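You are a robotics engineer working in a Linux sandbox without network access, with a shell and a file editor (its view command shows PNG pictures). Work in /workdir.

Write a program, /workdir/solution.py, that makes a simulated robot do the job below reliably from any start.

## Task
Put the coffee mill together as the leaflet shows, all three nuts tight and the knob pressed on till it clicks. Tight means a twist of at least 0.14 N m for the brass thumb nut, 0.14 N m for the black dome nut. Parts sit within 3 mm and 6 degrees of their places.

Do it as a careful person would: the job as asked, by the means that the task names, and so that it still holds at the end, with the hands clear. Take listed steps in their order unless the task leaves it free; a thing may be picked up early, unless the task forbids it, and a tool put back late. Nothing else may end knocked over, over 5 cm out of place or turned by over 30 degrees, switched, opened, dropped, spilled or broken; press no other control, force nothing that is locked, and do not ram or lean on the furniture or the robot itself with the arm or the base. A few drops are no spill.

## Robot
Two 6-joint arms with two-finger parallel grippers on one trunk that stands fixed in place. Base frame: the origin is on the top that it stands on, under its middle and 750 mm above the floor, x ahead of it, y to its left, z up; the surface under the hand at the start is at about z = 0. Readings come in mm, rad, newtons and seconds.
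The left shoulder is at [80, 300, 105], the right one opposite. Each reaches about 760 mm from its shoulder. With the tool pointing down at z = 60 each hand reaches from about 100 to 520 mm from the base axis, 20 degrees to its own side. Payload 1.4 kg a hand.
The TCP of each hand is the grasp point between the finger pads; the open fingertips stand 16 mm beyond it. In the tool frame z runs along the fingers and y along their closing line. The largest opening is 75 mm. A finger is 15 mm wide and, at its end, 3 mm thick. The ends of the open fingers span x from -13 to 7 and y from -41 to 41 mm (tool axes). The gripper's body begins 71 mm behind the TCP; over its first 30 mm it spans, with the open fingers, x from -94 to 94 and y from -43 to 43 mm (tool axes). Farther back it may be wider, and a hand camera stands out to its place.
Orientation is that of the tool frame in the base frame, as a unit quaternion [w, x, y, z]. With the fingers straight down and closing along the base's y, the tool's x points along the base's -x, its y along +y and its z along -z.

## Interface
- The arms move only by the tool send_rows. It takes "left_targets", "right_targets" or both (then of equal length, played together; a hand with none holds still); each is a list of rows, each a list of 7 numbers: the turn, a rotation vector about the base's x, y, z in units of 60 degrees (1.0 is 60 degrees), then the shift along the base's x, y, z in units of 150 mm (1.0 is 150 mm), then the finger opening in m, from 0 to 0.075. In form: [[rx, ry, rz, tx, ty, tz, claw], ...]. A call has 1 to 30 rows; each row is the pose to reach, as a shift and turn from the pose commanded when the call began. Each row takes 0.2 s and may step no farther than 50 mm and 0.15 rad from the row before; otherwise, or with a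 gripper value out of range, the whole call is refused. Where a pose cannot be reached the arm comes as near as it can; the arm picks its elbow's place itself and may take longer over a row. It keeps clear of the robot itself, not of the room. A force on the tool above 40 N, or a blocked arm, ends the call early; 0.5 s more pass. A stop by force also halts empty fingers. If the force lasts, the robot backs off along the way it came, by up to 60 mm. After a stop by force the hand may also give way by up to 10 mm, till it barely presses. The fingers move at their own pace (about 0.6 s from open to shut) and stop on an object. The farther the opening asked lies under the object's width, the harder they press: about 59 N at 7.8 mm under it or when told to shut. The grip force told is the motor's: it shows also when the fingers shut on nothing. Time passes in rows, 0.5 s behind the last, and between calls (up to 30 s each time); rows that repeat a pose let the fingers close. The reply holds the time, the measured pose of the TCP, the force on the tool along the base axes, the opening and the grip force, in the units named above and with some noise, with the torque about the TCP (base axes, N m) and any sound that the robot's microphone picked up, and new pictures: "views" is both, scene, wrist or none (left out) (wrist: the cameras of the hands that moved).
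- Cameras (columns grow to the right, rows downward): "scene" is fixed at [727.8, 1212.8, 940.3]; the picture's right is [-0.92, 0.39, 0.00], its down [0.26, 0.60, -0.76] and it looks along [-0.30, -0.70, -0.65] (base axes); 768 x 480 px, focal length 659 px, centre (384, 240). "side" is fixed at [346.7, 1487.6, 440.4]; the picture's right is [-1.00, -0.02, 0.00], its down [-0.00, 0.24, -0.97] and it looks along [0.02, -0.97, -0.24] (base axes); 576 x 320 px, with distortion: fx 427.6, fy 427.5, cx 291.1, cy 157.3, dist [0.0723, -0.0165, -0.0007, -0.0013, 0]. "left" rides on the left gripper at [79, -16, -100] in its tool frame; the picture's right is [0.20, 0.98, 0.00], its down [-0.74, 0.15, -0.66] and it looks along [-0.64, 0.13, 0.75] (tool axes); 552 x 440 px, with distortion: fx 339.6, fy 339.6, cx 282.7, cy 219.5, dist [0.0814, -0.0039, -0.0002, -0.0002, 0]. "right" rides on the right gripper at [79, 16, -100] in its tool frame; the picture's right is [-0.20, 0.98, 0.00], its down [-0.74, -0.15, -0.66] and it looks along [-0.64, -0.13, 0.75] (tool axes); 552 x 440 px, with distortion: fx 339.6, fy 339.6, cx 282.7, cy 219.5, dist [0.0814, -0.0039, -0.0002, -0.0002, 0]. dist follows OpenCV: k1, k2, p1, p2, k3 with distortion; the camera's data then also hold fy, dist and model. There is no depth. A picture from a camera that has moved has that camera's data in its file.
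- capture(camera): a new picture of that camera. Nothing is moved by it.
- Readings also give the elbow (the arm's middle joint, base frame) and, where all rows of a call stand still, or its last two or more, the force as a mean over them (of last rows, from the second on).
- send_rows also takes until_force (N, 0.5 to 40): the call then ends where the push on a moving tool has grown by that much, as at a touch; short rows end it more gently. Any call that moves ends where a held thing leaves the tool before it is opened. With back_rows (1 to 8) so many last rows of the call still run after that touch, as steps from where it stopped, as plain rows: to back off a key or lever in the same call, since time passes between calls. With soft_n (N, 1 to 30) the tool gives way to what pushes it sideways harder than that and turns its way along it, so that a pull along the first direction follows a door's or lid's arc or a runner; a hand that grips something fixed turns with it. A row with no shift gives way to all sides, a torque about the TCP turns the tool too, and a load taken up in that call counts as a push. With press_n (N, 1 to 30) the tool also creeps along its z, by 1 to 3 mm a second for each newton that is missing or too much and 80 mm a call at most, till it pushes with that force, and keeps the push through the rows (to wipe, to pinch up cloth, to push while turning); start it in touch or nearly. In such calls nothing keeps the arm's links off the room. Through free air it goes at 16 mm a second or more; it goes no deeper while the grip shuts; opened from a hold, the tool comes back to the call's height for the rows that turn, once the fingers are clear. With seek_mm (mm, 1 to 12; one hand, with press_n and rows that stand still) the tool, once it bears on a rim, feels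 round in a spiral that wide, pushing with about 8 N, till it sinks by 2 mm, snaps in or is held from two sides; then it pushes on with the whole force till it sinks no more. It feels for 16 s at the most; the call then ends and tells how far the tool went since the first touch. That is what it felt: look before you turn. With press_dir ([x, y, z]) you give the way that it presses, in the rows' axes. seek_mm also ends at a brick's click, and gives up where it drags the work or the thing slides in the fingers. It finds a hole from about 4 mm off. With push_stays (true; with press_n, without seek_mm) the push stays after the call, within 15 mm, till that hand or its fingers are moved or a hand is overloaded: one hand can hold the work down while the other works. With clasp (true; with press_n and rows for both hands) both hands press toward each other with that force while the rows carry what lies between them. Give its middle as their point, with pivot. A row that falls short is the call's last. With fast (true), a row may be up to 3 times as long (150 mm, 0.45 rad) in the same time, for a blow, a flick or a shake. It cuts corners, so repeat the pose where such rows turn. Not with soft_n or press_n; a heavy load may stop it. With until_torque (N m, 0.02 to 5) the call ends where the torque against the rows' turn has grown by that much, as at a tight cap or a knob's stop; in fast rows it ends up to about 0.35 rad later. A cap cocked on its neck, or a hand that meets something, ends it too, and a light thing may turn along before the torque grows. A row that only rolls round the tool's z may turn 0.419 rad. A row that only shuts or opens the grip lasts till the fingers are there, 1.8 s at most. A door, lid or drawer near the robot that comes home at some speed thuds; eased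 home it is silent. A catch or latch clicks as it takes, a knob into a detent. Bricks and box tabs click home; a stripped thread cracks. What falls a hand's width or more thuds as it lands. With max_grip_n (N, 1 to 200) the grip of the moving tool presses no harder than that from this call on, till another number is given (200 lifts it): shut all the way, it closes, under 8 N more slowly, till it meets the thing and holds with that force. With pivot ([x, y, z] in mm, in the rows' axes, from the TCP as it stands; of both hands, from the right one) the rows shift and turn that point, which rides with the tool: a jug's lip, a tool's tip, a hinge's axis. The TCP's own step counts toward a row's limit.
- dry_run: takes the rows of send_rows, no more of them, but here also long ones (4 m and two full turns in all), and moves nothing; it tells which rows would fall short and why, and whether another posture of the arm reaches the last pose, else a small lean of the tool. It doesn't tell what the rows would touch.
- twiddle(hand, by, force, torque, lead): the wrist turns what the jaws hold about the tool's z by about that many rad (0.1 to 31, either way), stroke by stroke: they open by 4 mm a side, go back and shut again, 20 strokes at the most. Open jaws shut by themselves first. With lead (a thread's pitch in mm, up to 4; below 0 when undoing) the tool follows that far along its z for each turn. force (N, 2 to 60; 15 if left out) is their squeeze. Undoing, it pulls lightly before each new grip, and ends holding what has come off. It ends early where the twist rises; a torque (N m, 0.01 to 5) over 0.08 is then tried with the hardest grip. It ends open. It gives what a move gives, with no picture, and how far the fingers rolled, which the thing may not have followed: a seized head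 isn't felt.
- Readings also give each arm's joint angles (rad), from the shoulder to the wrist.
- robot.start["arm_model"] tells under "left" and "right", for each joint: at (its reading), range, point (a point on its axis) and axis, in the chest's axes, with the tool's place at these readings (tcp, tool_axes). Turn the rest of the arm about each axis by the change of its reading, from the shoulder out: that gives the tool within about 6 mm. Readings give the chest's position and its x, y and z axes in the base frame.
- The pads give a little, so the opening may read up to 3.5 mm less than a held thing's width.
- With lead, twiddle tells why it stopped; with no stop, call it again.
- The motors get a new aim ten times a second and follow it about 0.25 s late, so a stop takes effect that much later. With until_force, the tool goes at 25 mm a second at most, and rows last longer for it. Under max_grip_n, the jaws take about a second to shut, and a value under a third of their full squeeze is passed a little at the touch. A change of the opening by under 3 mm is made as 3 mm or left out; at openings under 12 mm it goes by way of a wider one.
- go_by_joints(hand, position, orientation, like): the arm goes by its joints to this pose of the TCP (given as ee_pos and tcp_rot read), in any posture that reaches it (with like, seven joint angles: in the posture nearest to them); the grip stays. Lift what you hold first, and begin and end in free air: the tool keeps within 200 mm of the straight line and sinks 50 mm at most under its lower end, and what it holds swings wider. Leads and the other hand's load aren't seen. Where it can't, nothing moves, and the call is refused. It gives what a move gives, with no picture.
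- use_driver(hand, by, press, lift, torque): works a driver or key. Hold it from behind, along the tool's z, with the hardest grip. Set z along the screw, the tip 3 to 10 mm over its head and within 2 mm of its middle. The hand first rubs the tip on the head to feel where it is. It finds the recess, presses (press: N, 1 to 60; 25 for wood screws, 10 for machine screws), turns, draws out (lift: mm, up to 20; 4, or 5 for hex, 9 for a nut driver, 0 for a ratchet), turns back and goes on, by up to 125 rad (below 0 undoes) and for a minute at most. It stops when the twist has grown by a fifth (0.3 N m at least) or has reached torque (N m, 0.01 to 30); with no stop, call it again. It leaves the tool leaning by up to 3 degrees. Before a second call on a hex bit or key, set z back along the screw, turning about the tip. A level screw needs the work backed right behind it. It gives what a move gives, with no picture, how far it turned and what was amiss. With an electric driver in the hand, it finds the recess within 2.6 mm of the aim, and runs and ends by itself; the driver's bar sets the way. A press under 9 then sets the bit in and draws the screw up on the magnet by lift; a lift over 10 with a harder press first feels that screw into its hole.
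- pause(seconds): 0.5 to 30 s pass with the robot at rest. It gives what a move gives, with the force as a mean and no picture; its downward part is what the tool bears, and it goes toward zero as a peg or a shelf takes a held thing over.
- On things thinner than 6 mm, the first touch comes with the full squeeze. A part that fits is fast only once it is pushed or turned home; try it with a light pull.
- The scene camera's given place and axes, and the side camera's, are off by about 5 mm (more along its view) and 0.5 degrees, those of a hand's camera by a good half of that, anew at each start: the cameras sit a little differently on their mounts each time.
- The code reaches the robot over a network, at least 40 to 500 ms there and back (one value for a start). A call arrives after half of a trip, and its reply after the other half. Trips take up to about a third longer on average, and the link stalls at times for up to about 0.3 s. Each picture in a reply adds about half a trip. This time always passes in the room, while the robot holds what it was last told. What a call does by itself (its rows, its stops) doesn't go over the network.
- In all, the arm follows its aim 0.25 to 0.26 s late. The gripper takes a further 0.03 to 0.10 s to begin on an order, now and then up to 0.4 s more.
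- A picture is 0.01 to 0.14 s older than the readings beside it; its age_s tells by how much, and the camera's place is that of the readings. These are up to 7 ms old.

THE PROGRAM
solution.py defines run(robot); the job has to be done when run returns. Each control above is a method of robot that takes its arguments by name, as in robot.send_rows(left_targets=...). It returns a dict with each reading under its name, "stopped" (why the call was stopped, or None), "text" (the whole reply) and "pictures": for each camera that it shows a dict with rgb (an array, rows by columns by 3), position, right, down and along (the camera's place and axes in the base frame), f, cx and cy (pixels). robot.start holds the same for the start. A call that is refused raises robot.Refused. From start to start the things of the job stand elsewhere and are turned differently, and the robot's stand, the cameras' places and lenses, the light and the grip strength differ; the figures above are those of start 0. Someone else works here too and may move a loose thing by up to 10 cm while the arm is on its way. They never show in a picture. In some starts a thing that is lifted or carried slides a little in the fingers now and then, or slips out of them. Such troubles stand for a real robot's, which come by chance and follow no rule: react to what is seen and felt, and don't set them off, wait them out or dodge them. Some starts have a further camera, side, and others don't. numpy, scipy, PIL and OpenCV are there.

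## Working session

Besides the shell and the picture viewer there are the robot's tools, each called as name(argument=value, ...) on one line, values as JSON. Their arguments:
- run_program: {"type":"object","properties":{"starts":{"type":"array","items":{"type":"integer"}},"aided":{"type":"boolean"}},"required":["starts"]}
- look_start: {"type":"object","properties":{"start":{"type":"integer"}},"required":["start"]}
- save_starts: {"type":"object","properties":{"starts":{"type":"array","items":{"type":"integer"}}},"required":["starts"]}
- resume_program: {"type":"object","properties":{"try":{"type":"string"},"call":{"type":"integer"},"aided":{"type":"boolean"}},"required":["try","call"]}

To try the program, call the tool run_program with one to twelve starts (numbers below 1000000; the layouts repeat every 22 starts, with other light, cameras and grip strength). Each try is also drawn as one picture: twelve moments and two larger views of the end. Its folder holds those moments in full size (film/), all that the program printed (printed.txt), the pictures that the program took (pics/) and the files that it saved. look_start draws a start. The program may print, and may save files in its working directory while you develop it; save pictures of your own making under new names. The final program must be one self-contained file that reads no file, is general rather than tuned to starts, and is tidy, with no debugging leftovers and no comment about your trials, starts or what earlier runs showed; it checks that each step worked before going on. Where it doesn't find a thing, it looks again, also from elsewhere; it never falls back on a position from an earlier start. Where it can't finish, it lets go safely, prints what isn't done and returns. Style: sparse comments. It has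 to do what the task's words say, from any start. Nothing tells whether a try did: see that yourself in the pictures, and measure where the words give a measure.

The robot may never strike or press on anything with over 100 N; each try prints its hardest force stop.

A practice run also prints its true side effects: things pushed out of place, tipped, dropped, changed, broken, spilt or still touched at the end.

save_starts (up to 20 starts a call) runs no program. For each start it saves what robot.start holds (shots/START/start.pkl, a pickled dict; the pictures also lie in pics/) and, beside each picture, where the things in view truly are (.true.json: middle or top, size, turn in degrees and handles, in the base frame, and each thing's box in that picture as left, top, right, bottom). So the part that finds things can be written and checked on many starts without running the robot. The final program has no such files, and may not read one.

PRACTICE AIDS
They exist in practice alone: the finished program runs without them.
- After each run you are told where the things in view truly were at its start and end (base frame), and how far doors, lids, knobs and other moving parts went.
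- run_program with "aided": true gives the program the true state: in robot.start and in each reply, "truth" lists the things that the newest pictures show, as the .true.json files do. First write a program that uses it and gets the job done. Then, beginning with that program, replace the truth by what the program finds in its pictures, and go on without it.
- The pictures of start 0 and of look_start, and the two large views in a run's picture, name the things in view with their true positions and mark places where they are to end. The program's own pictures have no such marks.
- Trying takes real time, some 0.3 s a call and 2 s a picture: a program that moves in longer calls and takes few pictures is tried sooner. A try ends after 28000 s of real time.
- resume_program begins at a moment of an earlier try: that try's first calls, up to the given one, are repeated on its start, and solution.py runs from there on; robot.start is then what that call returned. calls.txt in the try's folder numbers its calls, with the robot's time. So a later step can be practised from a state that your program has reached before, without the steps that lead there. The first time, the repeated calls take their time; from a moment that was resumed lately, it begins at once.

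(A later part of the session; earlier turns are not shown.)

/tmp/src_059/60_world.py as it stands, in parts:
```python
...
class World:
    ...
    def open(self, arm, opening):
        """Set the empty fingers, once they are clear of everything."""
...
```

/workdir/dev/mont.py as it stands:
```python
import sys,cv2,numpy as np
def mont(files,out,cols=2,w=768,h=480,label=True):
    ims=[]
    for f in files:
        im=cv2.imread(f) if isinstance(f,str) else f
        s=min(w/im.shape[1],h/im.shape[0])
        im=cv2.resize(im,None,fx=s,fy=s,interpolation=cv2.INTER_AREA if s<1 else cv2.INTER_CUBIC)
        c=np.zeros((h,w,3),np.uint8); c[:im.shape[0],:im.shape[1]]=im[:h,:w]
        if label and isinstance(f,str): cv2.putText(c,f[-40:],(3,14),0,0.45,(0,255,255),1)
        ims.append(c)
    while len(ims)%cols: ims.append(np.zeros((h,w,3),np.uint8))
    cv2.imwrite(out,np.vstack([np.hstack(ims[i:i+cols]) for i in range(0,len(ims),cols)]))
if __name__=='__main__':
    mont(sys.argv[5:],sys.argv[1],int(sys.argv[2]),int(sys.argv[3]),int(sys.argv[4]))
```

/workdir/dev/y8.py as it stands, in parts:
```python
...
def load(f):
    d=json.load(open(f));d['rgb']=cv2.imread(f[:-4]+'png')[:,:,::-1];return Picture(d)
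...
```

View /workdir/view/a.png

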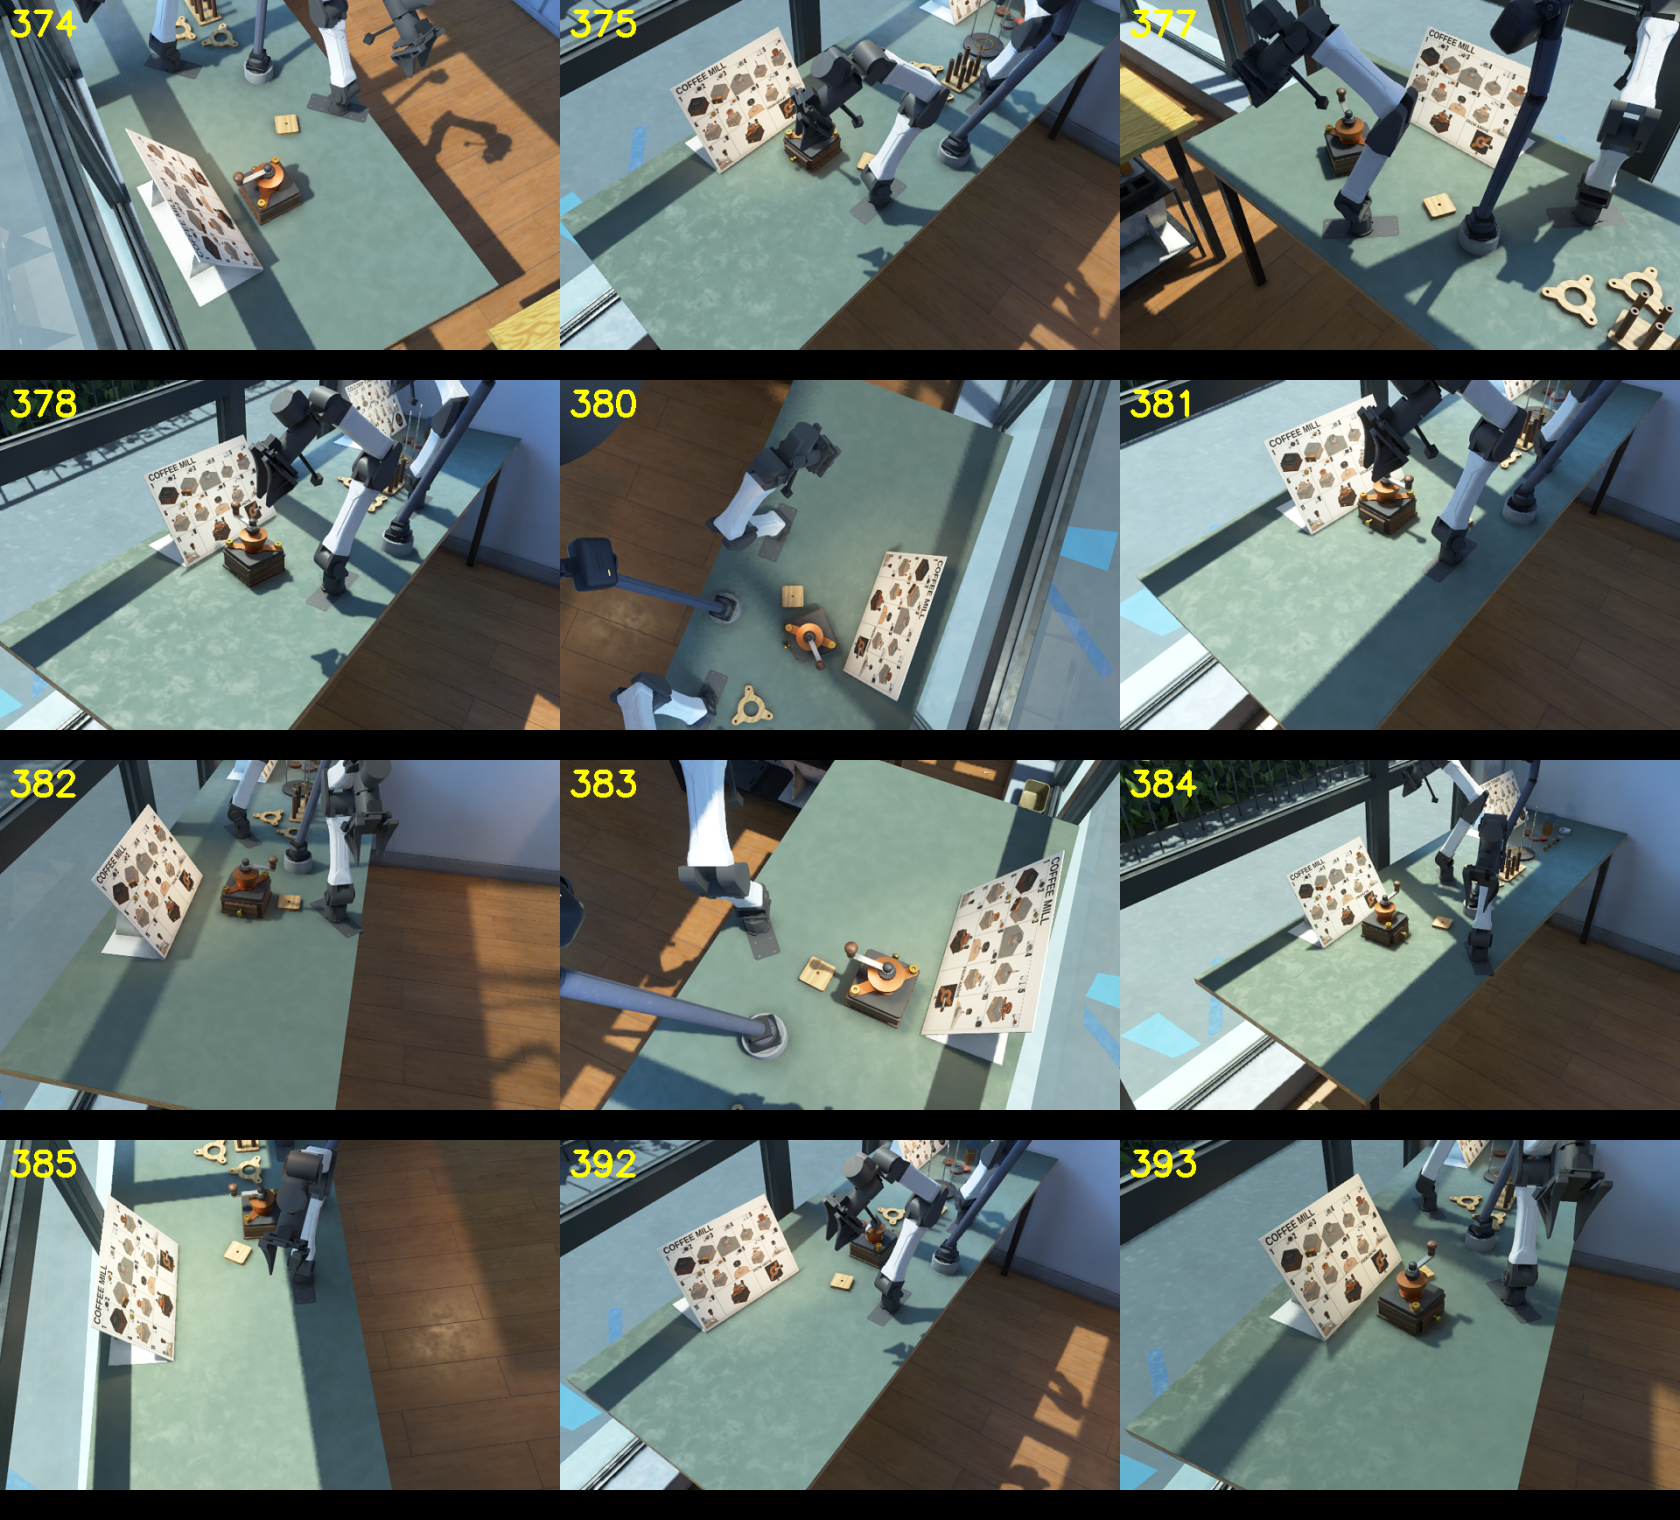

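View /workdir/runs/059_start375/film.png

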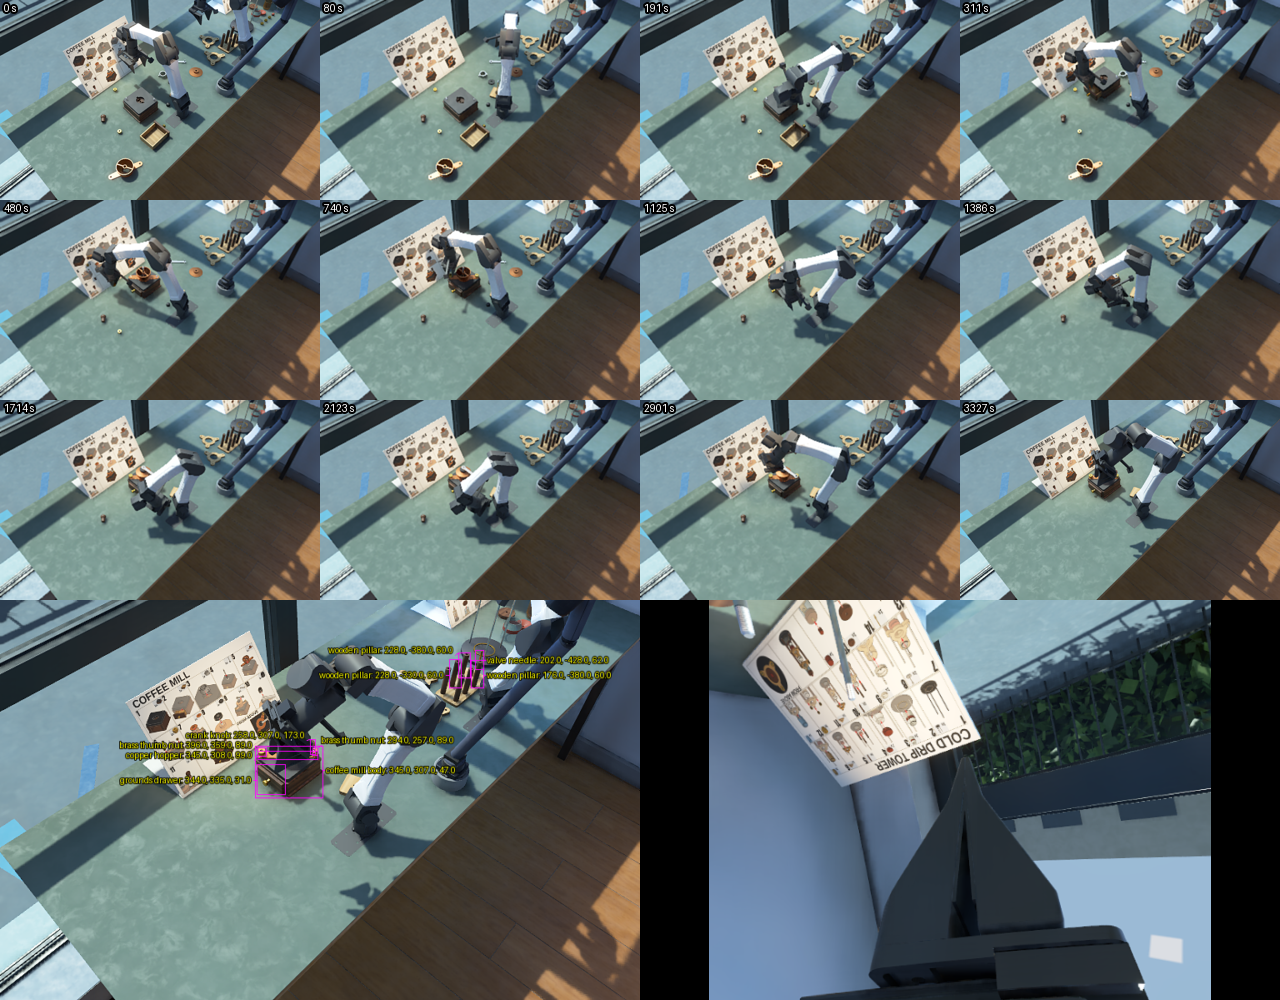

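```bash
cd /workdir; awk '$2>1100 && $2<1330' runs/059_start375/calls.txt | awk '{printf "%s:%s:%s ", $1,int($2),substr($4,1,3)}'; echo; awk '$2>2600 && $2<2860' runs/059_start375/calls.txt | awk '{printf "%s:%s:%s ", $1,int($2),substr($4,1,3)}'; echo; ls runs/059_start375/pics | grep -c png; ls runs/059_start375/pics | tail -4; grep -c capture runs/059_start375/calls.txt; cat src/80_handling.py
```

```text
540:1100:sen 541:1100:cap 542:1108:sen 543:1109:sen 544:1110:sen 545:1111:go_ 546:1111:cap 547:1113:sen 548:1120:sen 549:1120:cap 550:1123:dry 551:1123:dry 552:1124:dry 553:1124:dry 554:1125:sen 555:1130:sen 556:1130:cap 557:1136:sen 558:1136:cap 559:1143:sen 560:1144:sen 561:1144:cap 562:1146:sen 563:1151:sen 564:1151:cap 565:1154:dry 566:1154:dry 567:1154:dry 568:1155:dry 569:1155:dry 570:1155:dry 571:1156:sen 572:1163:sen 573:1166:sen 574:1166:cap 575:1168:sen 576:1168:go_ 577:1168:cap 578:1171:sen 579:1176:sen 580:1177:cap 581:1180:dry 582:1180:dry 583:1180:dry 584:1180:dry 585:1181:sen 586:1186:sen 587:1186:cap 588:1188:sen 589:1188:cap 590:1190:sen 591:1197:sen 592:1201:sen 593:1201:cap 594:1205:dry 595:1205:dry 596:1205:dry 597:1205:dry 598:1205:dry 599:1206:sen 600:1213:sen 601:1216:sen 602:1216:cap 603:1219:sen 604:1220:go_ 605:1220:cap 606:1222:sen 607:1224:sen 608:1224:cap 609:1226:sen 610:1230:sen 611:1231:cap 612:1234:dry 613:1234:dry 614:1234:dry 615:1234:dry 616:1234:dry 617:1235:sen 618:1241:sen 619:1241:cap 620:1242:sen 621:1242:cap 622:1245:sen 623:1251:sen 624:1251:cap 625:1254:dry 626:1254:dry 627:1254:dry 628:1254:dry 629:1254:dry 630:1255:sen 631:1260:sen 632:1260:cap 633:1266:sen 634:1266:cap 635:1272:sen 636:1273:sen 637:1273:cap 638:1276:sen 639:1280:sen 640:1280:cap 641:1284:dry 642:1284:dry 643:1284:dry 644:1284:dry 645:1286:sen 646:1291:sen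 647:1291:cap 648:1295:sen 649:1295:cap 650:1300:sen 651:1301:sen 652:1301:cap 653:1303:sen 654:1305:sen 655:1309:sen 656:1313:sen 657:1313:cap 658:1316:dry 659:1316:dry 660:1316:dry 661:1316:dry 662:1316:dry 663:1316:dry 664:1316:dry 665:1316:dry 666:1317:dry 667:1317:dry 668:1318:sen 669:1324:sen 670:1324:cap 671:1328:sen 672:1328:cap 
1348:2603:sen 1349:2604:sen 1350:2605:cap 1351:2607:sen 1352:2612:sen 1353:2612:cap 1354:2616:dry 1355:2616:dry 1356:2616:dry 1357:2617:dry 1358:2617:dry 1359:2617:dry 1360:2618:sen 1361:2627:sen 1362:2627:cap 1363:2628:sen 1364:2629:go_ 1365:2629:cap 1366:2631:sen 1367:2639:sen 1368:2640:sen 1369:2640:cap 1370:2643:dry 1371:2644:dry 1372:2644:dry 1373:2644:dry 1374:2645:sen 1375:2651:sen 1376:2651:cap 1377:2657:sen 1378:2657:cap 1379:2664:sen 1380:2665:sen 1381:2665:cap 1382:2667:sen 1383:2673:sen 1384:2673:cap 1385:2676:dry 1386:2676:dry 1387:2676:dry 1388:2676:dry 1389:2677:dry 1390:2677:dry 1391:2678:sen 1392:2688:sen 1393:2693:sen 1394:2693:cap 1395:2702:sen 1396:2702:cap 1397:2708:sen 1398:2710:sen 1399:2710:cap 1400:2712:sen 1401:2716:sen 1402:2716:cap 1403:2719:dry 1404:2719:dry 1405:2719:dry 1406:2719:dry 1407:2719:dry 1408:2721:sen 1409:2728:sen 1410:2731:sen 1411:2731:cap 1412:2736:sen 1413:2737:cap 1414:2741:sen 1415:2743:sen 1416:2743:cap 1417:2745:sen 1418:2750:sen 1419:2750:cap 1420:2754:dry 1421:2754:dry 1422:2754:dry 1423:2754:dry 1424:2754:dry 1425:2756:sen 1426:2761:sen 1427:2761:cap 1428:2766:sen 1429:2766:cap 1430:2772:sen 1431:2772:cap 1432:2778:sen 1433:2779:sen 1434:2779:cap 1435:2781:sen 1436:2786:sen 1437:2786:cap 1438:2789:dry 1439:2790:dry 1440:2790:dry 1441:2790:dry 1442:2790:dry 1443:2791:sen 1444:2796:sen 1445:2796:cap 1446:2803:sen 1447:2803:cap 1448:2806:sen 1449:2808:sen 1450:2808:cap 1451:2810:sen 1452:2815:sen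 1453:2815:cap 1454:2818:dry 1455:2819:dry 1456:2819:dry 1457:2819:dry 1458:2819:dry 1459:2820:sen 1460:2826:sen 1461:2826:cap 1462:2829:sen 1463:2829:cap 1464:2834:sen 1465:2834:cap 1466:2840:sen 1467:2841:sen 1468:2841:cap 1469:2843:sen 1470:2847:sen 1471:2852:sen 1472:2852:cap 1473:2855:dry 1474:2855:dry 1475:2855:dry 1476:2855:dry 1477:2855:dry 1478:2857:sen 
393
993_left.json
993_left.png
997_left.json
997_left.png
389
# ---------------------------------------------------------------- fitting a held part

SPOTS = np.array([(x, y) for x in np.arange(-4, 4.1, 0.25) for y in np.arange(-4, 4.1, 0.25)])


class Fitting:
    """A held part on its way to its seat. Heights and offsets count from the seat, in its frame."""

    def __init__(self, world, move, seat=None):
        self.world, self.arm, self.thing, self.goal = world, move.arm, move.thing, move.goal
        self.seat = seat or SEATS[self.thing.name]
        self.parent, self.depth = world[self.seat.parent], 9.0 if self.seat.level else 4.5
        self.spot, self.turn, self.doubt, self.drift = vec(*self.seat.spot), 0.0, 1.0, np.zeros(2)
        self.swings, self.misses = self.parent.name == "crank", []

    def offset(self):
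        return twist(self.parent.T @ self.goal @ self.seat.frame, self.thing.T @ self.seat.frame)

    def tool_at(self, height, spot=None, turn=0.0):
        place = flat(*(self.spot if spot is None else spot), self.turn + turn, height)
        return self.parent.T @ self.goal @ self.seat.frame @ place @ inv(self.thing.node.T @ self.seat.frame)

    def joints(self, height, spot=None, rise=0.0, turn=0.0):
        q = self.arm.nearest(lifted(self.tool_at(height, spot, turn), rise), 10 if height > self.seat.clear else 5)
        if q is None:
            raise Stuck(f"the {self.thing.name} cannot be brought to its place")
        return q

    def look(self, keenly=False, across=False, touch=None):
        """Refine where the part and its seat are, also by the height of a touch. Gives whether each showed."""
        world, before, seen = self.world, self.offset()[:2], None
        if self.swings:
            world.belief.loosen(self.parent.node, spread(0, (0, 0, 2)))
        if across:
            point = apply(self.thing.T @ self.seat.frame, -2 * UP)
            seen = True, world.watch_across(self.arm, self.parent, point)
        else:
            seen = world.watch(self.arm, self.parent, keenly or self.swings)
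        if touch is not None and -0.7 * self.depth < self.offset()[2] - touch < 3:
            U = (self.parent.tool() @ (self.goal @ self.seat.frame)).inverse() @ self.thing.tool() @ self.seat.frame
            world.belief.tell(U, pose(U.T[:3, 3] * (1, 1, 0) + touch * UP, U.T[:3, :3]), (FREE, FREE, 0.5), FREE)
        self.misses = [spot + self.offset()[:2] - before for spot in self.misses]
        return seen

    def sink(self, height):
        """Aim the part at a height. Gives the height that it comes to."""
        now = self.offset()[2]
        self.arm.follow([self.joints(h) for h in np.linspace(now, height, 2 + int(abs(now - height) / 5))[1:]], 6)
        return self.offset()[2]

    def peck(self, gate):
        """Try the likeliest spots on a rim in turn till the part sinks."""
        centre, play = vec(*self.seat.spot), self.seat.play
        spots = SPOTS * (1, 0.3 if self.seat.level else 1) + centre
        prior, near = (1 + np.sum(SPOTS ** 2, 1) / (4 * self.doubt ** 2)) ** -3, cdist(spots, spots) < play + 0.3
        for n in range(7):
            if self.swings and n:
                self.look()
            self.misses.append(self.offset()[:2])
            chance = prior * np.prod(1 - 0.8 * np.exp(-(cdist(spots, self.misses) / play) ** 4), 1)
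            spot = spots[np.argmax(near @ chance)]
            path = [self.joints(gate + h * self.depth, spot - self.drift) for h in (0.55, 0.55, -0.2, -1)]
            self.arm.follow([self.joints(gate + 0.55 * self.depth, self.offset()[:2])] + path)
            offset = self.offset()
            self.drift += 0.4 * (offset[:2] - spot)
            if offset[2] < gate - 0.4 * self.depth:
                self.spot = offset[:2]
                return True
        return False

    def rub(self, gate):
        """Slide and twirl a part that is already caught on the spindle to and fro, under a light push."""
        arm, point = self.arm, self.thing.node.T[:3, 3]
        twirl = (11 if self.thing.name == "crank" else 3) * DEG
        for way in self.world.rng.uniform(0, PI) + vec(0, 1.9, 0.9, 2.6, 1.4):
            spot, rows = self.offset()[:2], []
            for push, turn in zip((1, 1, 0, -0.4, -0.7, -1, -1, 0, 0.4, 0.7, 1, 0), (1, 1, 0, -1, -1, 0) * 2):
                q = self.joints(gate - 0.3, spot, turn=turn * twirl)
                rows.append(q + arm.yielded(q, 3 * push * rz(way)[:, 0] - 2 * UP, point))
            arm.play(rows)
            if self.offset()[2] < gate - 1.6:
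                self.spot = self.offset()[:2] / 2
                return True
        return False

    def pass_gate(self, gate):
        arm, above, self.misses = self.arm, gate + 0.7 * self.depth, []
        caught = self.seat.parent == "spindle" and gate < self.seat.gates[0]
        if self.offset()[2] > above + 2:
            arm.line(self.tool_at(above), 10)
            self.look()
        square = caught and self.thing.name == "crank"
        for n, self.turn in enumerate(vec(*(0, 25, -25, 0, 45) if square else (0, 0, 1, -1, 0)) * DEG + self.turn):
            if self.offset()[2] > gate + 1:
                arm.settle(self.tool_at(min(above, self.offset()[2])), 0.6,
                           (self.thing.node.T @ self.seat.frame)[:3, 3], counts=(1, 1, 1 if self.seat.level else 0.2))
            if self.sink(gate - self.depth) < gate - 0.45 * self.depth:
                return True
            self.look(touch=gate)
            if self.offset()[2] < gate - 0.7 * self.depth:
                return True
            if caught and self.rub(gate) or not square and self.peck(gate):
                return True
            self.doubt *= 1.2
            arm.follow([self.joints(above, self.offset()[:2])])
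            self.look(across=n % 2 == 0 and n < 4 and not caught)
        return False

    def lower(self, wary=False):
        """Bring the part in as far as it goes by itself; if wary, after a look from the side."""
        seat, arm = self.seat, self.arm
        self.world.travel(arm, self.joints(seat.clear + 8, rise=RISE * seat.level))
        seen = self.look(keenly=True)
        if (wary or not all(seen)) and not self.look(across=True)[1] and not seen[1]:
            self.world.confirm(arm, self.parent)
        if seat.level:
            arm.line(self.tool_at(seat.clear + 10))
            self.look()
        if not all(map(self.pass_gate, seat.gates)):
            return False
        if seat.level:
            self.sink(seat.rest)
            arm.line(self.tool_at(seat.rest, (0, -1)), 6)
            return self.offset()[2] < seat.rest + 12
        sunk = any(self.sink(seat.rest - k * self.depth) < seat.rest + 2 for k in (0.9, 2))
        if self.swings:
            self.look()
        return sunk and norm(self.offset()[:2]) < 5.5

    def withdraw(self):
        self.sink(self.seat.clear + 8)

    def press(self, lowest):
        """Push straight down, harder step by step, till the part clicks home. False if it sinks too low instead."""
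        arm, point, trim = self.arm, self.thing.node.T[:3, 3], np.zeros(6)
        self.spot = self.offset()[:2]
        for force in range(4, 37, 4):
            if self.snapped() or self.offset()[2] < lowest:
                break
            q = self.joints(self.offset()[2])
            trim += 0.6 * (q - arm.q)
            arm.play([q + trim + arm.yielded(q, -force * UP, point)], 10)
        held_up = self.offset()[2] >= lowest
        arm.play([arm.q], 12)
        return held_up or self.snapped()

    def snapped(self):
        return "snap" in self.arm.heard or "click" in self.arm.heard


# ---------------------------------------------------------------- turning a nut

TWIST = 0.2
PITCH = 1.0


class Turning:
    """Strokes of a hand about a nut's axis. Turns count anticlockwise; a tightening stroke goes from hi to lo."""

    def __init__(self, world, thing, arm, G, stroke, post):
        self.world, self.thing, self.arm, self.G, (self.hi, self.lo), self.post = world, thing, arm, G, stroke, post
        self.seat, self.width = SEATS[thing.name], HOLDS[thing.kind][0].width
        self.opening, self.at, self.height = self.width + 12, self.hi, 0.0
        self.place = np.add(self.seat.place, UP * POCKET * (thing.name == "dome"))

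    def tool_at(self, turn, height=0.0):
        return self.world["body"].T @ pose(self.place + (max(self.height - 2, 0) + height) * UP, rz(turn)) @ self.G

    def arc(self, start, end, height=0.0, pace=0.25):
        turns = np.linspace(start, end, 1 + math.ceil(abs(end - start) / pace))[1:]
        path = [self.arm.nearest(self.tool_at(turn, height), 3) for turn in turns]
        if any(q is None for q in path):
            raise Stuck(f"the {self.thing.name} cannot be turned")
        return path

    def enter(self):
        arm, world = self.arm, self.world
        world.open(arm, self.opening)
        for within, height, self.at in itertools.product((0, 12), (34, 26), np.linspace(self.hi, self.lo, 6)):
            T = self.tool_at(self.at, height)
            q = arm.nearest(T, within) if within else arm.solve(T)
            if q is not None and world.room(arm, [q], self.opening) > 2:
                break
        world.travel(arm, q)
        if not world.watch(arm, self.thing, True)[1]:
            world.confirm(arm, self.thing)
        self.height = np.clip(self.thing.node.T[2, 3] - self.seat.place[2], 0, self.seat.rest)
        arm.line(self.tool_at(self.at), within=12)
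        world.watch(arm, self.thing)

    def grip(self, turn, force):
        """Go to a turn with open fingers and shut them on the nut; higher up if they catch what is under it."""
        arm = self.arm
        for _ in range(3):
            back = [arm.aim] + (self.arc(self.at, turn) or [arm.nearest(self.tool_at(turn), 20)])
            if not arm.send(back + back[-1:] * 2, [self.opening] * (len(back) + 1) + [0], fast=True, max_grip_n=force):
                raise Stuck(f"the {arm.name} hand is held up")
            self.at = turn
            if arm.width < self.width - 4:
                break
            if arm.width < self.width + 0.55:
                return
            self.height = max(self.height, 2) + 2
        self.thing.lose(self.thing.middle)
        raise Stuck(f"the fingers have lost the {self.thing.name}")

    def stroke(self, start, end, force, pace=0.25, torque=None):
        """Turn the nut from start to end with this grip. False if the twist stopped the hand."""
        arm, middle = self.arm, (start + end) / 2
        self.grip(start, force)
        turn = self.arc(start, end, -1.0, pace)[:30]
        whole = arm.send(turn, fast=pace > 0.14, **({"until_torque": torque} if torque else {}))
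        self.at = middle + rotvec(arm.T[:3, :3] @ self.tool_at(middle)[:3, :3].T)[2]
        self.height -= PITCH * (start - self.at) / (2 * PI)
        return whole or arm.width < self.width - 4

    def tighten(self):
        """Run the nut down in a light grip, then turn it slowly in a firm one till the twist keeps stopping it."""
        strokes, stops = math.ceil(8 * 2 * PI / (self.hi - self.lo)), 0
        for _ in range(strokes):
            if not self.stroke(self.hi, self.lo, 15, torque=0.1):
                break
        for _ in range(strokes + 8):
            stops = 0 if self.stroke(self.hi, self.lo, 200, 0.12, TWIST) else stops + 1
            if stops > 2 and self.hi - self.at < 70 * DEG:
                return True
        return False

    def turn_by(self, angle):
        for part in np.diff(np.linspace(0, angle, 1 + math.ceil(abs(angle) / (self.hi - self.lo)))):
            start = min(max(self.at, self.lo - min(part, 0)), self.hi - max(part, 0))
            self.stroke(start, start + part, 27)
        self.arm.jaws(self.opening)

    def leave(self):
        self.arm.jaws(self.opening)
        self.world.rise(self.arm, 32)
```

```bash
cd /workdir; sed -n '1,45p;76,366p' src/75_planning.py
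```

```text
# ---------------------------------------------------------------- where parts are held and where they belong

TURNS = np.arange(24) * PI / 12


class Hold:
    """Where an upright part is pinched: fingertips down to `level`, across `width`, first opened by `gap` more.
    With a gap below zero the fingers go into a hollow and spread. A `spare` hold is for carrying only."""

    def __init__(self, level, width, headings=TURNS / DEG, at=(0, 0), gap=20, leans=range(-132, 133, 6), spare=False,
                 frame=np.eye(4)):
        self.level, self.width, self.at, self.spare, self.frame = level, width, at, spare, frame
        self.opening, self.shut = width + gap, 0.0 if gap > 0 else OPEN
        self.tools = [self.tool(heading * DEG, lean * DEG) for heading in headings for lean in leans]

    def tool(self, heading, lean):
        R = hand_turn(heading, lean)
        p = vec(*self.at, 0) - R @ PAD
        p[2] = self.level - min(R[2] @ (x, 0, TIP) for x in (-5.4, 5.9))
        return self.frame @ pose(p, R)


class Seat:
    """Where a part belongs on its parent. Along z of `frame` it is free above `clear`, may catch at the
    `gates` and comes to rest or is let go at `rest`."""

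    def __init__(self, parent, place, gates, clear, play, rest=0.0, lean=46, frame=np.eye(4), spot=(0, 0)):
        self.parent, self.place, self.gates, self.clear, self.play = parent, place, gates, clear, play
        self.rest, self.lean, self.frame, self.spot = rest, lean * DEG, frame, spot
        self.level = frame[2, 2] < 0.5

    def way(self, home):
        poses = [home @ self.frame @ pose((*self.spot, h)) @ inv(self.frame) for h in (self.rest, self.clear + 8)]
        return poses + [lifted(poses[-1], RISE)] * int(self.level)


RISE = 45.0
LYING = pose(R=[(0, 0, -1), (-1, 0, 0), (0, 1, 0)])
ACROSS = [h + d for h in (0, 180) for d in (0, 15, -15, 30, -30)]
STEEP = range(-60, 61, 6)
HOLDS = {
    "body": [Hold(64, 28, gap=-16, leans=(16, 22, 28))],
    "drawer": [Hold(31, 7.9, (0, 180), (0, -3.95), 12)] + [
        Hold(22, 4.9, (90, 270), (x, 45), spare=True) for x in (-42, 42)],
    "ring": [Hold(14, 41.7, [h + d for h in (0, 180) for d in range(-45, 46, 15)])],
FOOT = (-70, -70), (70, 70)
LANE = (-52, -212), (52, -65)


class Move:
    """An arm, how it holds a thing (G: the tool in the thing's axes) and the pose that the thing is to get."""

    def __init__(self, arm, thing, hold, G, goal):
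        self.arm, self.thing, self.hold, self.G, self.goal = arm, thing, hold, G, goal


def filled(P):
    """Points all over the convex figure that the points P span on the table."""
    corners = P[ConvexHull(P[:, :2]).vertices, :2]
    rim = np.vstack([np.linspace(a, b, math.ceil(norm(b - a) / 10), endpoint=False)
                     for a, b in zip(corners, np.roll(corners, -1, 0))])
    rim = rim[np.unique(np.round(rim / 7), axis=0, return_index=True)[1]]
    return np.vstack([rim.mean(0) + (rim[::k] - rim.mean(0)) * s for k, s in ((1, 1), (2, 0.65), (4, 0.3))])


def corners_of(rectangle):
    return np.array([(x, y, 0) for x, _ in rectangle for _, y in rectangle], float)


def gaps(poses, rectangle, P):
    """For each pose, how far the points P stay outside a rectangle in its axes."""
    Q = (P - poses[:, None, :2, 3]) @ poses[:, :2, :2]
    return np.linalg.norm(np.maximum(np.maximum(rectangle[0] - Q, Q - rectangle[1]), 0), axis=2).min(1)


def longest_run(good):
    """Indices of the longest unbroken stretch of a ring of flags, counting down."""
    n = len(good)
    runs = ([*itertools.takewhile(lambda i: good[i], ((k - j) % n for j in range(n)))] for k in range(n))
    return max(runs, key=len)


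class Planner:
    def __init__(self, world):
        self.world, self.site, self.whim, self.tried = world, None, 0.0, []
        self.holds = {kind: [hold for hold in holds for _ in hold.tools] for kind, holds in HOLDS.items()}
        self.tools = {kind: np.array([G for hold in holds for G in hold.tools]) for kind, holds in HOLDS.items()}
        self.spare = {kind: np.array([hold.spare for hold in holds]) for kind, holds in self.holds.items()}
        self.feet = np.vstack([circle(r, 40, *a.base[:2, 3]) for a in world.arms for r in (100, 60)] + [circle(60, 30)])

    def on_table(self, poses, rectangle):
        P = (poses[:, None, :2, :2] @ corners_of(rectangle)[:, :2, None])[..., 0] + poses[:, None, :2, 3]
        return np.all(self.world.beyond_table(P) < 10, 1)

    def outline(self, thing):
        return filled(apply(thing.T, thing.solid.hull))

    def home(self, name, site=None):
        """Where a part will be, with the body at its site and the crank as the leaflet has it."""
        if name == "body":
            return self.site if site is None else site
        return self.home(SEATS[name].parent, site) @ pose(SEATS[name].place)

    def homes(self, thing):
        seat, turns = SEATS[thing.name], thing.solid.turns or 24
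        parent = self.world[seat.parent]
        T = parent.T @ pose(seat.place) if parent.done else self.home(thing.name)
        turns = (4 if parent.done else 24) if thing.name == "crank" else turns
        return [T @ flat(0, 0, 2 * PI * k / turns) for k in range(turns)]

    # ------------------------------------------------------------ carrying a part

    def ease(self, arm, thing, ways, seat=None, grips=slice(None)):
        """The cost of each grip (columns) for taking a thing through each list of poses (rows)."""
        ways, tools = np.asarray(ways), self.tools[thing.kind][grips]
        if len(ways) > 1 and len(ways) * len(tools) > 20000:
            return np.vstack([self.ease(arm, thing, half, seat, grips) for half in np.array_split(ways, 2)])
        T = ways[:, :, None] @ tools
        lean, spare = np.arccos(np.clip(-T[..., 2, 2], -1, 1)), self.spare[thing.kind][grips]
        camera = T[..., :3, :] @ (87, 0, -107, 1) - arm.base[:3, 3] * (1, 1, 0)
        fine = (lean < seat.lean) & ~spare if seat else lean < 62 * DEG
        fine &= (np.abs(T[..., 2, 1]) < 0.2) & (T[..., 2, :] @ (-94, 0, -62, 1) > 2) & (camera[..., 2] > 21)
        fine &= np.hypot(camera[..., 0], camera[..., 1]) > 85
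        if seat is SEATS["knob"] and self.whim < 2:
            fine &= T[..., 2, 0] < 0.15  # the camera has to see under the knob
        cost = np.full(fine.shape, np.inf)
        cost[fine] = arm.strain(arm.backward(T[fine])) + 0.6 * lean[fine] ** 2
        return cost.max(1) + 0.5 * spare

    def passage(self, arm, thing, way, grip, obstacles):
        """Joint values for a grip along a list of poses, if the open hand has room there; else None."""
        G, opening = self.tools[thing.kind][grip], self.holds[thing.kind][grip].opening
        path = [arm.solve(T @ G, 0.03) for T in [way[0], lifted(way[0], 15), *way[1:]]]
        if any(q is None for q in path) or self.world.room(arm, path, opening, None, obstacles, -2, True) < 0.5:
            return None
        itself = [(thing.solid, way[0])] * (thing.name != "body")
        return path if self.world.room(arm, path[:2], opening, None, itself, -2, True) > -0.5 else None

    def takes(self, arm, thing, skip=(), most=40):
        """The easiest grips by which an arm can take a thing where it lies: {grip: (cost, joint values)}."""
        way = [thing.T, lifted(thing.T, self.rise(thing))]
        cost, obstacles = self.ease(arm, thing, [way])[0], self.world.obstacles(skip=[thing, *skip])
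        cost, found = cost + self.whim * self.world.rng.random(len(cost)), {}
        for grip in np.argsort(cost)[:np.isfinite(cost).sum()]:
            path = self.passage(arm, thing, way, grip, obstacles) if len(found) < most else None
            if path:
                opening = self.holds[thing.kind][grip].opening
                hands = ((q, *balls(arm, q, opening)) for q in path)
                cramp = max(24 - min(self_room(arm, q, P[:n], r[:n]) for q, P, r, n in hands), 0) / 6
                cramp += max(12 - self.world.room(arm, path[:1], opening, None, obstacles, -50, True), 0) / 3
                found[grip] = cost[grip] + cramp + self.staleness(thing.T @ self.tools[thing.kind][grip]), path
        return found

    def staleness(self, T):
        """A cost for coming near the tool poses that this step has tried already."""
        return 2 * sum(norm(twist(other, T) * (1, 1, 1, 150, 150, 150)) < 75 for other in self.tried)

    def rise(self, thing):
        """How far a thing has to be lifted to come free."""
        seat = SEATS.get(thing.name)
        if seat and not seat.level and thing.parent is self.world[seat.parent]:
            return max(20.0, seat.clear + 8 - (thing.node.T[2, 3] - seat.place[2]))
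        return RISE

    def choose(self, thing, goals, ways, extra, seat=None):
        """The cheapest move that takes a thing through one of the ways."""
        options, obstacles = [], self.world.obstacles(skip=[thing])
        takes = {arm: self.takes(arm, thing, most=150) for arm in self.world.arms}
        for arm, found in takes.items():
            grips = list(found)
            cost = 2 * self.ease(arm, thing, ways, seat, grips) + [found[g][0] for g in grips] + extra[:, None]
            order = np.argsort(cost, None)[:min(1500, np.isfinite(cost).sum())]
            options += [(cost[k, n], arm, k, grips[n]) for k, n in zip(*np.unravel_index(order, cost.shape))]
        barred, best, least = set(), None, np.inf
        for cost, arm, k, grip in sorted(options, key=lambda o: o[0]):
            G, hold = self.tools[thing.kind][grip], self.holds[thing.kind][grip]
            key = arm, *np.round((ways[k][0] @ G)[:3].ravel() * 20)
            if cost >= least or key in barred or (arm, grip) in barred:
                continue
            path = self.passage(arm, thing, ways[k], grip, obstacles)
            if path and seat:
                cost += max(10 - self.world.room(arm, path[:1], hold.opening, None, obstacles, -50, True), 0) / 4
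                cost += self.staleness(ways[k][0] @ G)
            if path and cost < least:
                if not arm.allowed(takes[arm][grip][1][::-1], hold.opening):
                    key = arm, grip
                elif arm.allowed(path[::-1], hold.opening):
                    best, least = Move(arm, thing, hold, G, goals[k]), cost
            barred.add(key)
        return best

    def to_seat(self, thing):
        seat, homes = SEATS[thing.name], self.homes(thing)
        extra = np.zeros(len(homes))
        if thing.name == "crank":
            toward = bearing(self.world.right.base[:3, 3] - homes[0][:3, 3])
            extra += [abs(wrap(yaw_of(T) - toward)) < 50 * DEG for T in homes]
        move = self.choose(thing, homes, np.array([seat.way(T) for T in homes]), extra, seat)
        if move:
            move.goal = inv(self.world[seat.parent].T) @ move.goal
        return move

    def to_spot(self, thing, shun=None):
        """A move to a free spot of the table from which the thing is easier to fit."""
        world, seat = self.world, SEATS[thing.name]
        taken = [self.outline(t) for t in world.things.values() if t.known and t is not thing and not t.done]
        taken += [self.feet, filled(apply(self.site, corners_of(FOOT)))]
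        if not world["drawer"].done and thing.name != "drawer":
            taken.append(filled(apply(self.site, corners_of(LANE) * (0.8, 1, 1))))
        if shun:
            taken += [circle(r, 30, *shun.middle[:2]) for r in (40, 80)]
        attitudes = [np.eye(4)] * (thing.name != "spindle")
        if tilt_of(thing.T) > 150 * DEG:
            tools = [self.tools[thing.kind][grip] for arm in world.arms for grip in self.takes(arm, thing, most=2)]
            attitudes = [thing.solid.resting(0, 0, ry(PI / 2) @ rz(-bearing(G[:3, 2]))) for G in tools]
        elif tilt_of(thing.T) > 20 * DEG:
            attitudes.append(shifted(thing.T, thing.middle * (-1, -1, 0)))
        gives = {arm: self.ease(arm, thing, [seat.way(T) for T in self.homes(thing)], seat).min(0)
                 for arm in world.arms}
        goals, extra = [], []
        for attitude in attitudes:
            shape = apply(attitude, thing.solid.hull)[:, :2]
            rectangle = shape.min(0), shape.max(0)
            spots = np.array([flat(*at) for at in itertools.product(range(60, 520, 30), range(-210, 720, 30), TURNS)])
            spots = spots[self.on_table(spots, rectangle)]
            gap = np.concatenate([gaps(s, rectangle, np.vstack(taken)) for s in np.array_split(spots, 12)])
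            cost = (np.maximum(55 - gap, 0) / 30) ** 2 + np.linalg.norm(spots[:, :3, 3] - thing.middle, axis=1) / 1500
            ways = np.stack([spots @ attitude, lifted(spots @ attitude, RISE)], 1)[gap > 12]
            stands = tilt_of(attitude) < 20 * DEG
            promise = np.full(len(ways), np.inf)
            for arm, give in gives.items():
                then = 2 * give
                if not stands and goals:
                    some = np.array(goals[:400])
                    then = np.minimum(then, 3 + self.ease(arm, thing, np.stack([some, lifted(some, RISE)], 1)).min(0))
                grips = np.argsort(then)[:min(150 if stands else 400, np.isfinite(then).sum())]
                if len(grips) and len(ways):
                    promise = np.minimum(promise, (self.ease(arm, thing, ways, grips=grips) + then[grips]).min(1))
            cost = cost[gap > 12] + np.minimum(promise, 15) + 0.3 * world.rng.random(len(ways))
            cost[np.abs(ways[:, 0] - thing.T)[:, :3].reshape(-1, 12) @ np.tile((20, 20, 20, 1), 3) < 60] += 15
            best = np.argsort(cost)[:1200]
            goals, extra = goals + list(ways[best, 0]), extra + list(cost[best])
        return self.relay(thing, np.array(goals), np.array(extra)) if goals else None

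    def relay(self, thing, goals, extra):
        """The cheapest move to one of the goals; where it leaves the thing lying, best so that there is a way on."""
        first, was = None, (thing.parent, thing.node.T)
        ways, up = np.stack([goals, lifted(goals, RISE)], 1), goals[:, 2, 2] > 0.9
        for _ in range(12):
            move = self.choose(thing, goals, ways, extra)
            first = first or move
            if not move or move.goal[2, 2] > 0.9:
                return move or first
            thing.parent, thing.node.T = None, move.goal
            onward = self.to_seat(thing) or up.any() and self.choose(thing, goals[up], ways[up], extra[up])
            thing.parent, thing.node.T = was
            if onward:
                return move
            extra = extra + 5 * (np.linalg.norm((goals - move.goal)[:, :3, 2:] * (150, 1), axis=(1, 2)) < 80)
        return first

    def loose(self):
        return [t for t in self.world.things.values() if t.known and t.name in SEATS and not t.parent]

    def can_take(self, thing, skip):
        return any(arm.allowed(path[::-1], self.holds[thing.kind][grip].opening) for arm in self.world.arms
                   for grip, (_, path) in self.takes(arm, thing, skip, 12).items())

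    def to_clear(self, thing, possible):
        """A move that takes away a neighbour without which something is possible."""
        near = [t for t in self.loose() if t is not thing and norm(t.middle - thing.middle) < 320]
        near.sort(key=lambda t: norm(t.middle - thing.middle))
        skips = [[t] for t in near] + [near[:n] for n in range(2, len(near) + 1)]
        for skip in skips if not possible(thing, ()) and possible(thing, near) else ():
            for other in skip if possible(thing, skip) else ():
                move = self.to_spot(other, thing)
                if move:
                    return move
        return None

    # ------------------------------------------------------------ pushing a part

    def remoteness(self, point):
        return min(norm((point - arm.base[:3, 3])[:2]) for arm in self.world.arms)

    def slides(self, thing, skip):
        """Ways to push a thing over or to a better place, best first: direction, distance, the pusher's height."""
        world, outline, options = self.world, self.outline(thing), []
        if thing.name in ("hopper", "ring") and abs(thing.T[2, 2]) < 0.5:
            options.append((-1, -unit(thing.T[:3, 2] * (1, 1, 0)), 0.8 * thing.top, 0.72 * thing.top))
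        others = [t for t in world.things.values() if t.known and not t.parent and t not in (thing, *skip)]
        taken = np.vstack([self.feet, *map(self.outline, others)])
        for way, far in itertools.product([rz(turn)[:, 0] for turn in TURNS], (45, 75, 110)):
            gap = [cdist(outline + way[:2] * d, taken).min() for d in np.linspace(0, far, 6)]
            if min(gap[1:]) > min(gap[0] - 2, 12) and world.beyond_table(outline + way[:2] * far).max() < 10:
                end = shifted(thing.T, way * far)
                cost = min(6, *(self.ease(arm, thing, [[end, lifted(end, RISE)]]).min() for arm in world.arms))
                cost += (max(70 - gap[-1], 0) / 30) ** 2 + max(self.remoteness(thing.middle + way * far) - 500, 0) / 30
                options.append((cost + self.whim * world.rng.random(), way, far, 0.0))
        return [option[1:] for option in sorted(options, key=lambda o: o[0])]

    def pushers(self, thing, way, height):
        """Arms, openings and tool poses that put fingertips, or the end of a held part, behind a thing."""
        world, sides = self.world, ConvexHull(self.outline(thing)).equations
        size = np.min(-(sides[:, :2] @ thing.middle[:2] + sides[:, 2]) / np.maximum(sides[:, :2] @ -way[:2], 1e-6))
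        for arm, lean in itertools.product(world.arms, range(-18, 76, 3)):
            heading, load = bearing(thing.middle - arm.base[:3, 3]), world.carried(arm)
            abreast = wrap(bearing(way) - heading, PI)
            shapes = [(arm.width if load else 0, bank, 0) for bank in (0, PI / 2, -PI / 2)]
            if not load:
                shapes += [(OPEN, bank, 4) for bank in (PI / 2, -PI / 2) if lean >= 40]
                shapes += [(14, abreast, -25)] * (abs(math.sin(lean * DEG) * math.sin(abreast)) < 0.3)
            for width, bank, cost in shapes:
                R, fingers = hand_turn(heading, lean * DEG, bank), SKIN + (0, width / 2, 0)
                P = (apply(load[1], load[0].skin) if load else np.vstack([fingers, fingers * (1, -1, 1)])) @ R.T
                tip = R[:, 2] * TIP if cost < 0 else P[P[:, 2] < P[:, 2].min() + 2].mean(0)
                for margin in (24, 16, 8):
                    T = pose(thing.middle - way * (size + margin) - tip, R)
                    T[2, 3] = height + 3 * bool(load) - P[:, 2].min()
                    q = arm.solve(T, 0.01)
                    if q is not None:
                        gap = world.room(arm, [q], width, load, [(thing.solid, thing.T)], -20, True)
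                        yield abs(lean) - 0.5 * margin + 2 * max(5 - gap, 0) + cost, arm, width, T, size + margin

    def nudging(self, thing, skip=()):
        """An arm, its opening, a tool pose behind a thing and the push that makes it easier to take; or None."""
        world = self.world
        for way, far, height in () if thing.parent else self.slides(thing, skip)[:40]:
            for _, arm, width, T, lap in sorted(self.pushers(thing, way, height), key=lambda o: o[0])[:60]:
                poses = [lifted(T, RISE)] + [shifted(T, way * d) for d in np.linspace(0, lap + far, 6)]
                path, load = [arm.solve(P, 0.01) for P in poses], world.carried(arm)
                if all(q is not None for q in path) and world.room(arm, path, width, load, [], -2, True) > 0:
                    room = world.room(arm, path, width, load, world.obstacles(arm, [thing, *skip]), -20, True)
                    if room > max(5 - 4 * self.whim, -2) and arm.allowed(path, width):
                        return arm, width, T, way * (lap + far)
        return None
```

```bash
cd /workdir/dev; cat > pf.py <<'E'
import sys,os,cv2,json,numpy as np
from mont import mont
def files(run):
    d='/workdir/runs/'+run
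    calls=[int(l.split()[0]) for l in open(d+'/calls.txt') if 'capture' in l]
    fs=sorted((f for f in os.listdir(d+'/pics') if f.endswith('.png') and not f.startswith('000')),key=lambda f:int(f.split('_')[0]))
    return [(n,d+'/pics/'+f) for n,f in zip(calls,fs)]
if __name__=='__main__':
    want=[int(a) for a in sys.argv[2:]];ims=[]
    F=files(sys.argv[1])
    for w in want:
        n,f=min(F,key=lambda x:abs(x[0]-w))
        im=cv2.imread(f);s=1 if 'scene' in f else -1
        im=np.ascontiguousarray((255*(im/255.)**.75).astype('uint8')[::s,::s]);cv2.putText(im,str(n),(5,20),0,.7,(0,255,255),2);ims.append(im)
        print(n,np.round(json.load(open(f[:-3]+'json'))['position']))
    mont(ims,'/workdir/view/a.png',4,400,320)
E
python pf.py 059_start375 556 558 561 564 574 577 587 589 602 605 608 632 634 637 652 1434 1450 1468 1484 1490
```

```text
556 [170. 280. 193.]
558 [109. 193. 153.]
561 [170. 277. 169.]
564 [247. 459. 189.]
574 [141. 321. 196.]
577 [140. 320. 178.]
587 [188. 314. 196.]
589 [187. 314. 172.]
602 [176. 288. 198.]
605 [182. 228. 154.]
608 [177. 290. 173.]
632 [174. 287. 196.]
634 [107. 194. 156.]
637 [176. 288. 172.]
652 [187. 312. 172.]
1434 [177. 289. 171.]
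1450 [176. 289. 172.]
1468 [188. 313. 173.]
1485 [175. 289. 174.]
1488 [ 28. 181. 198.]
```

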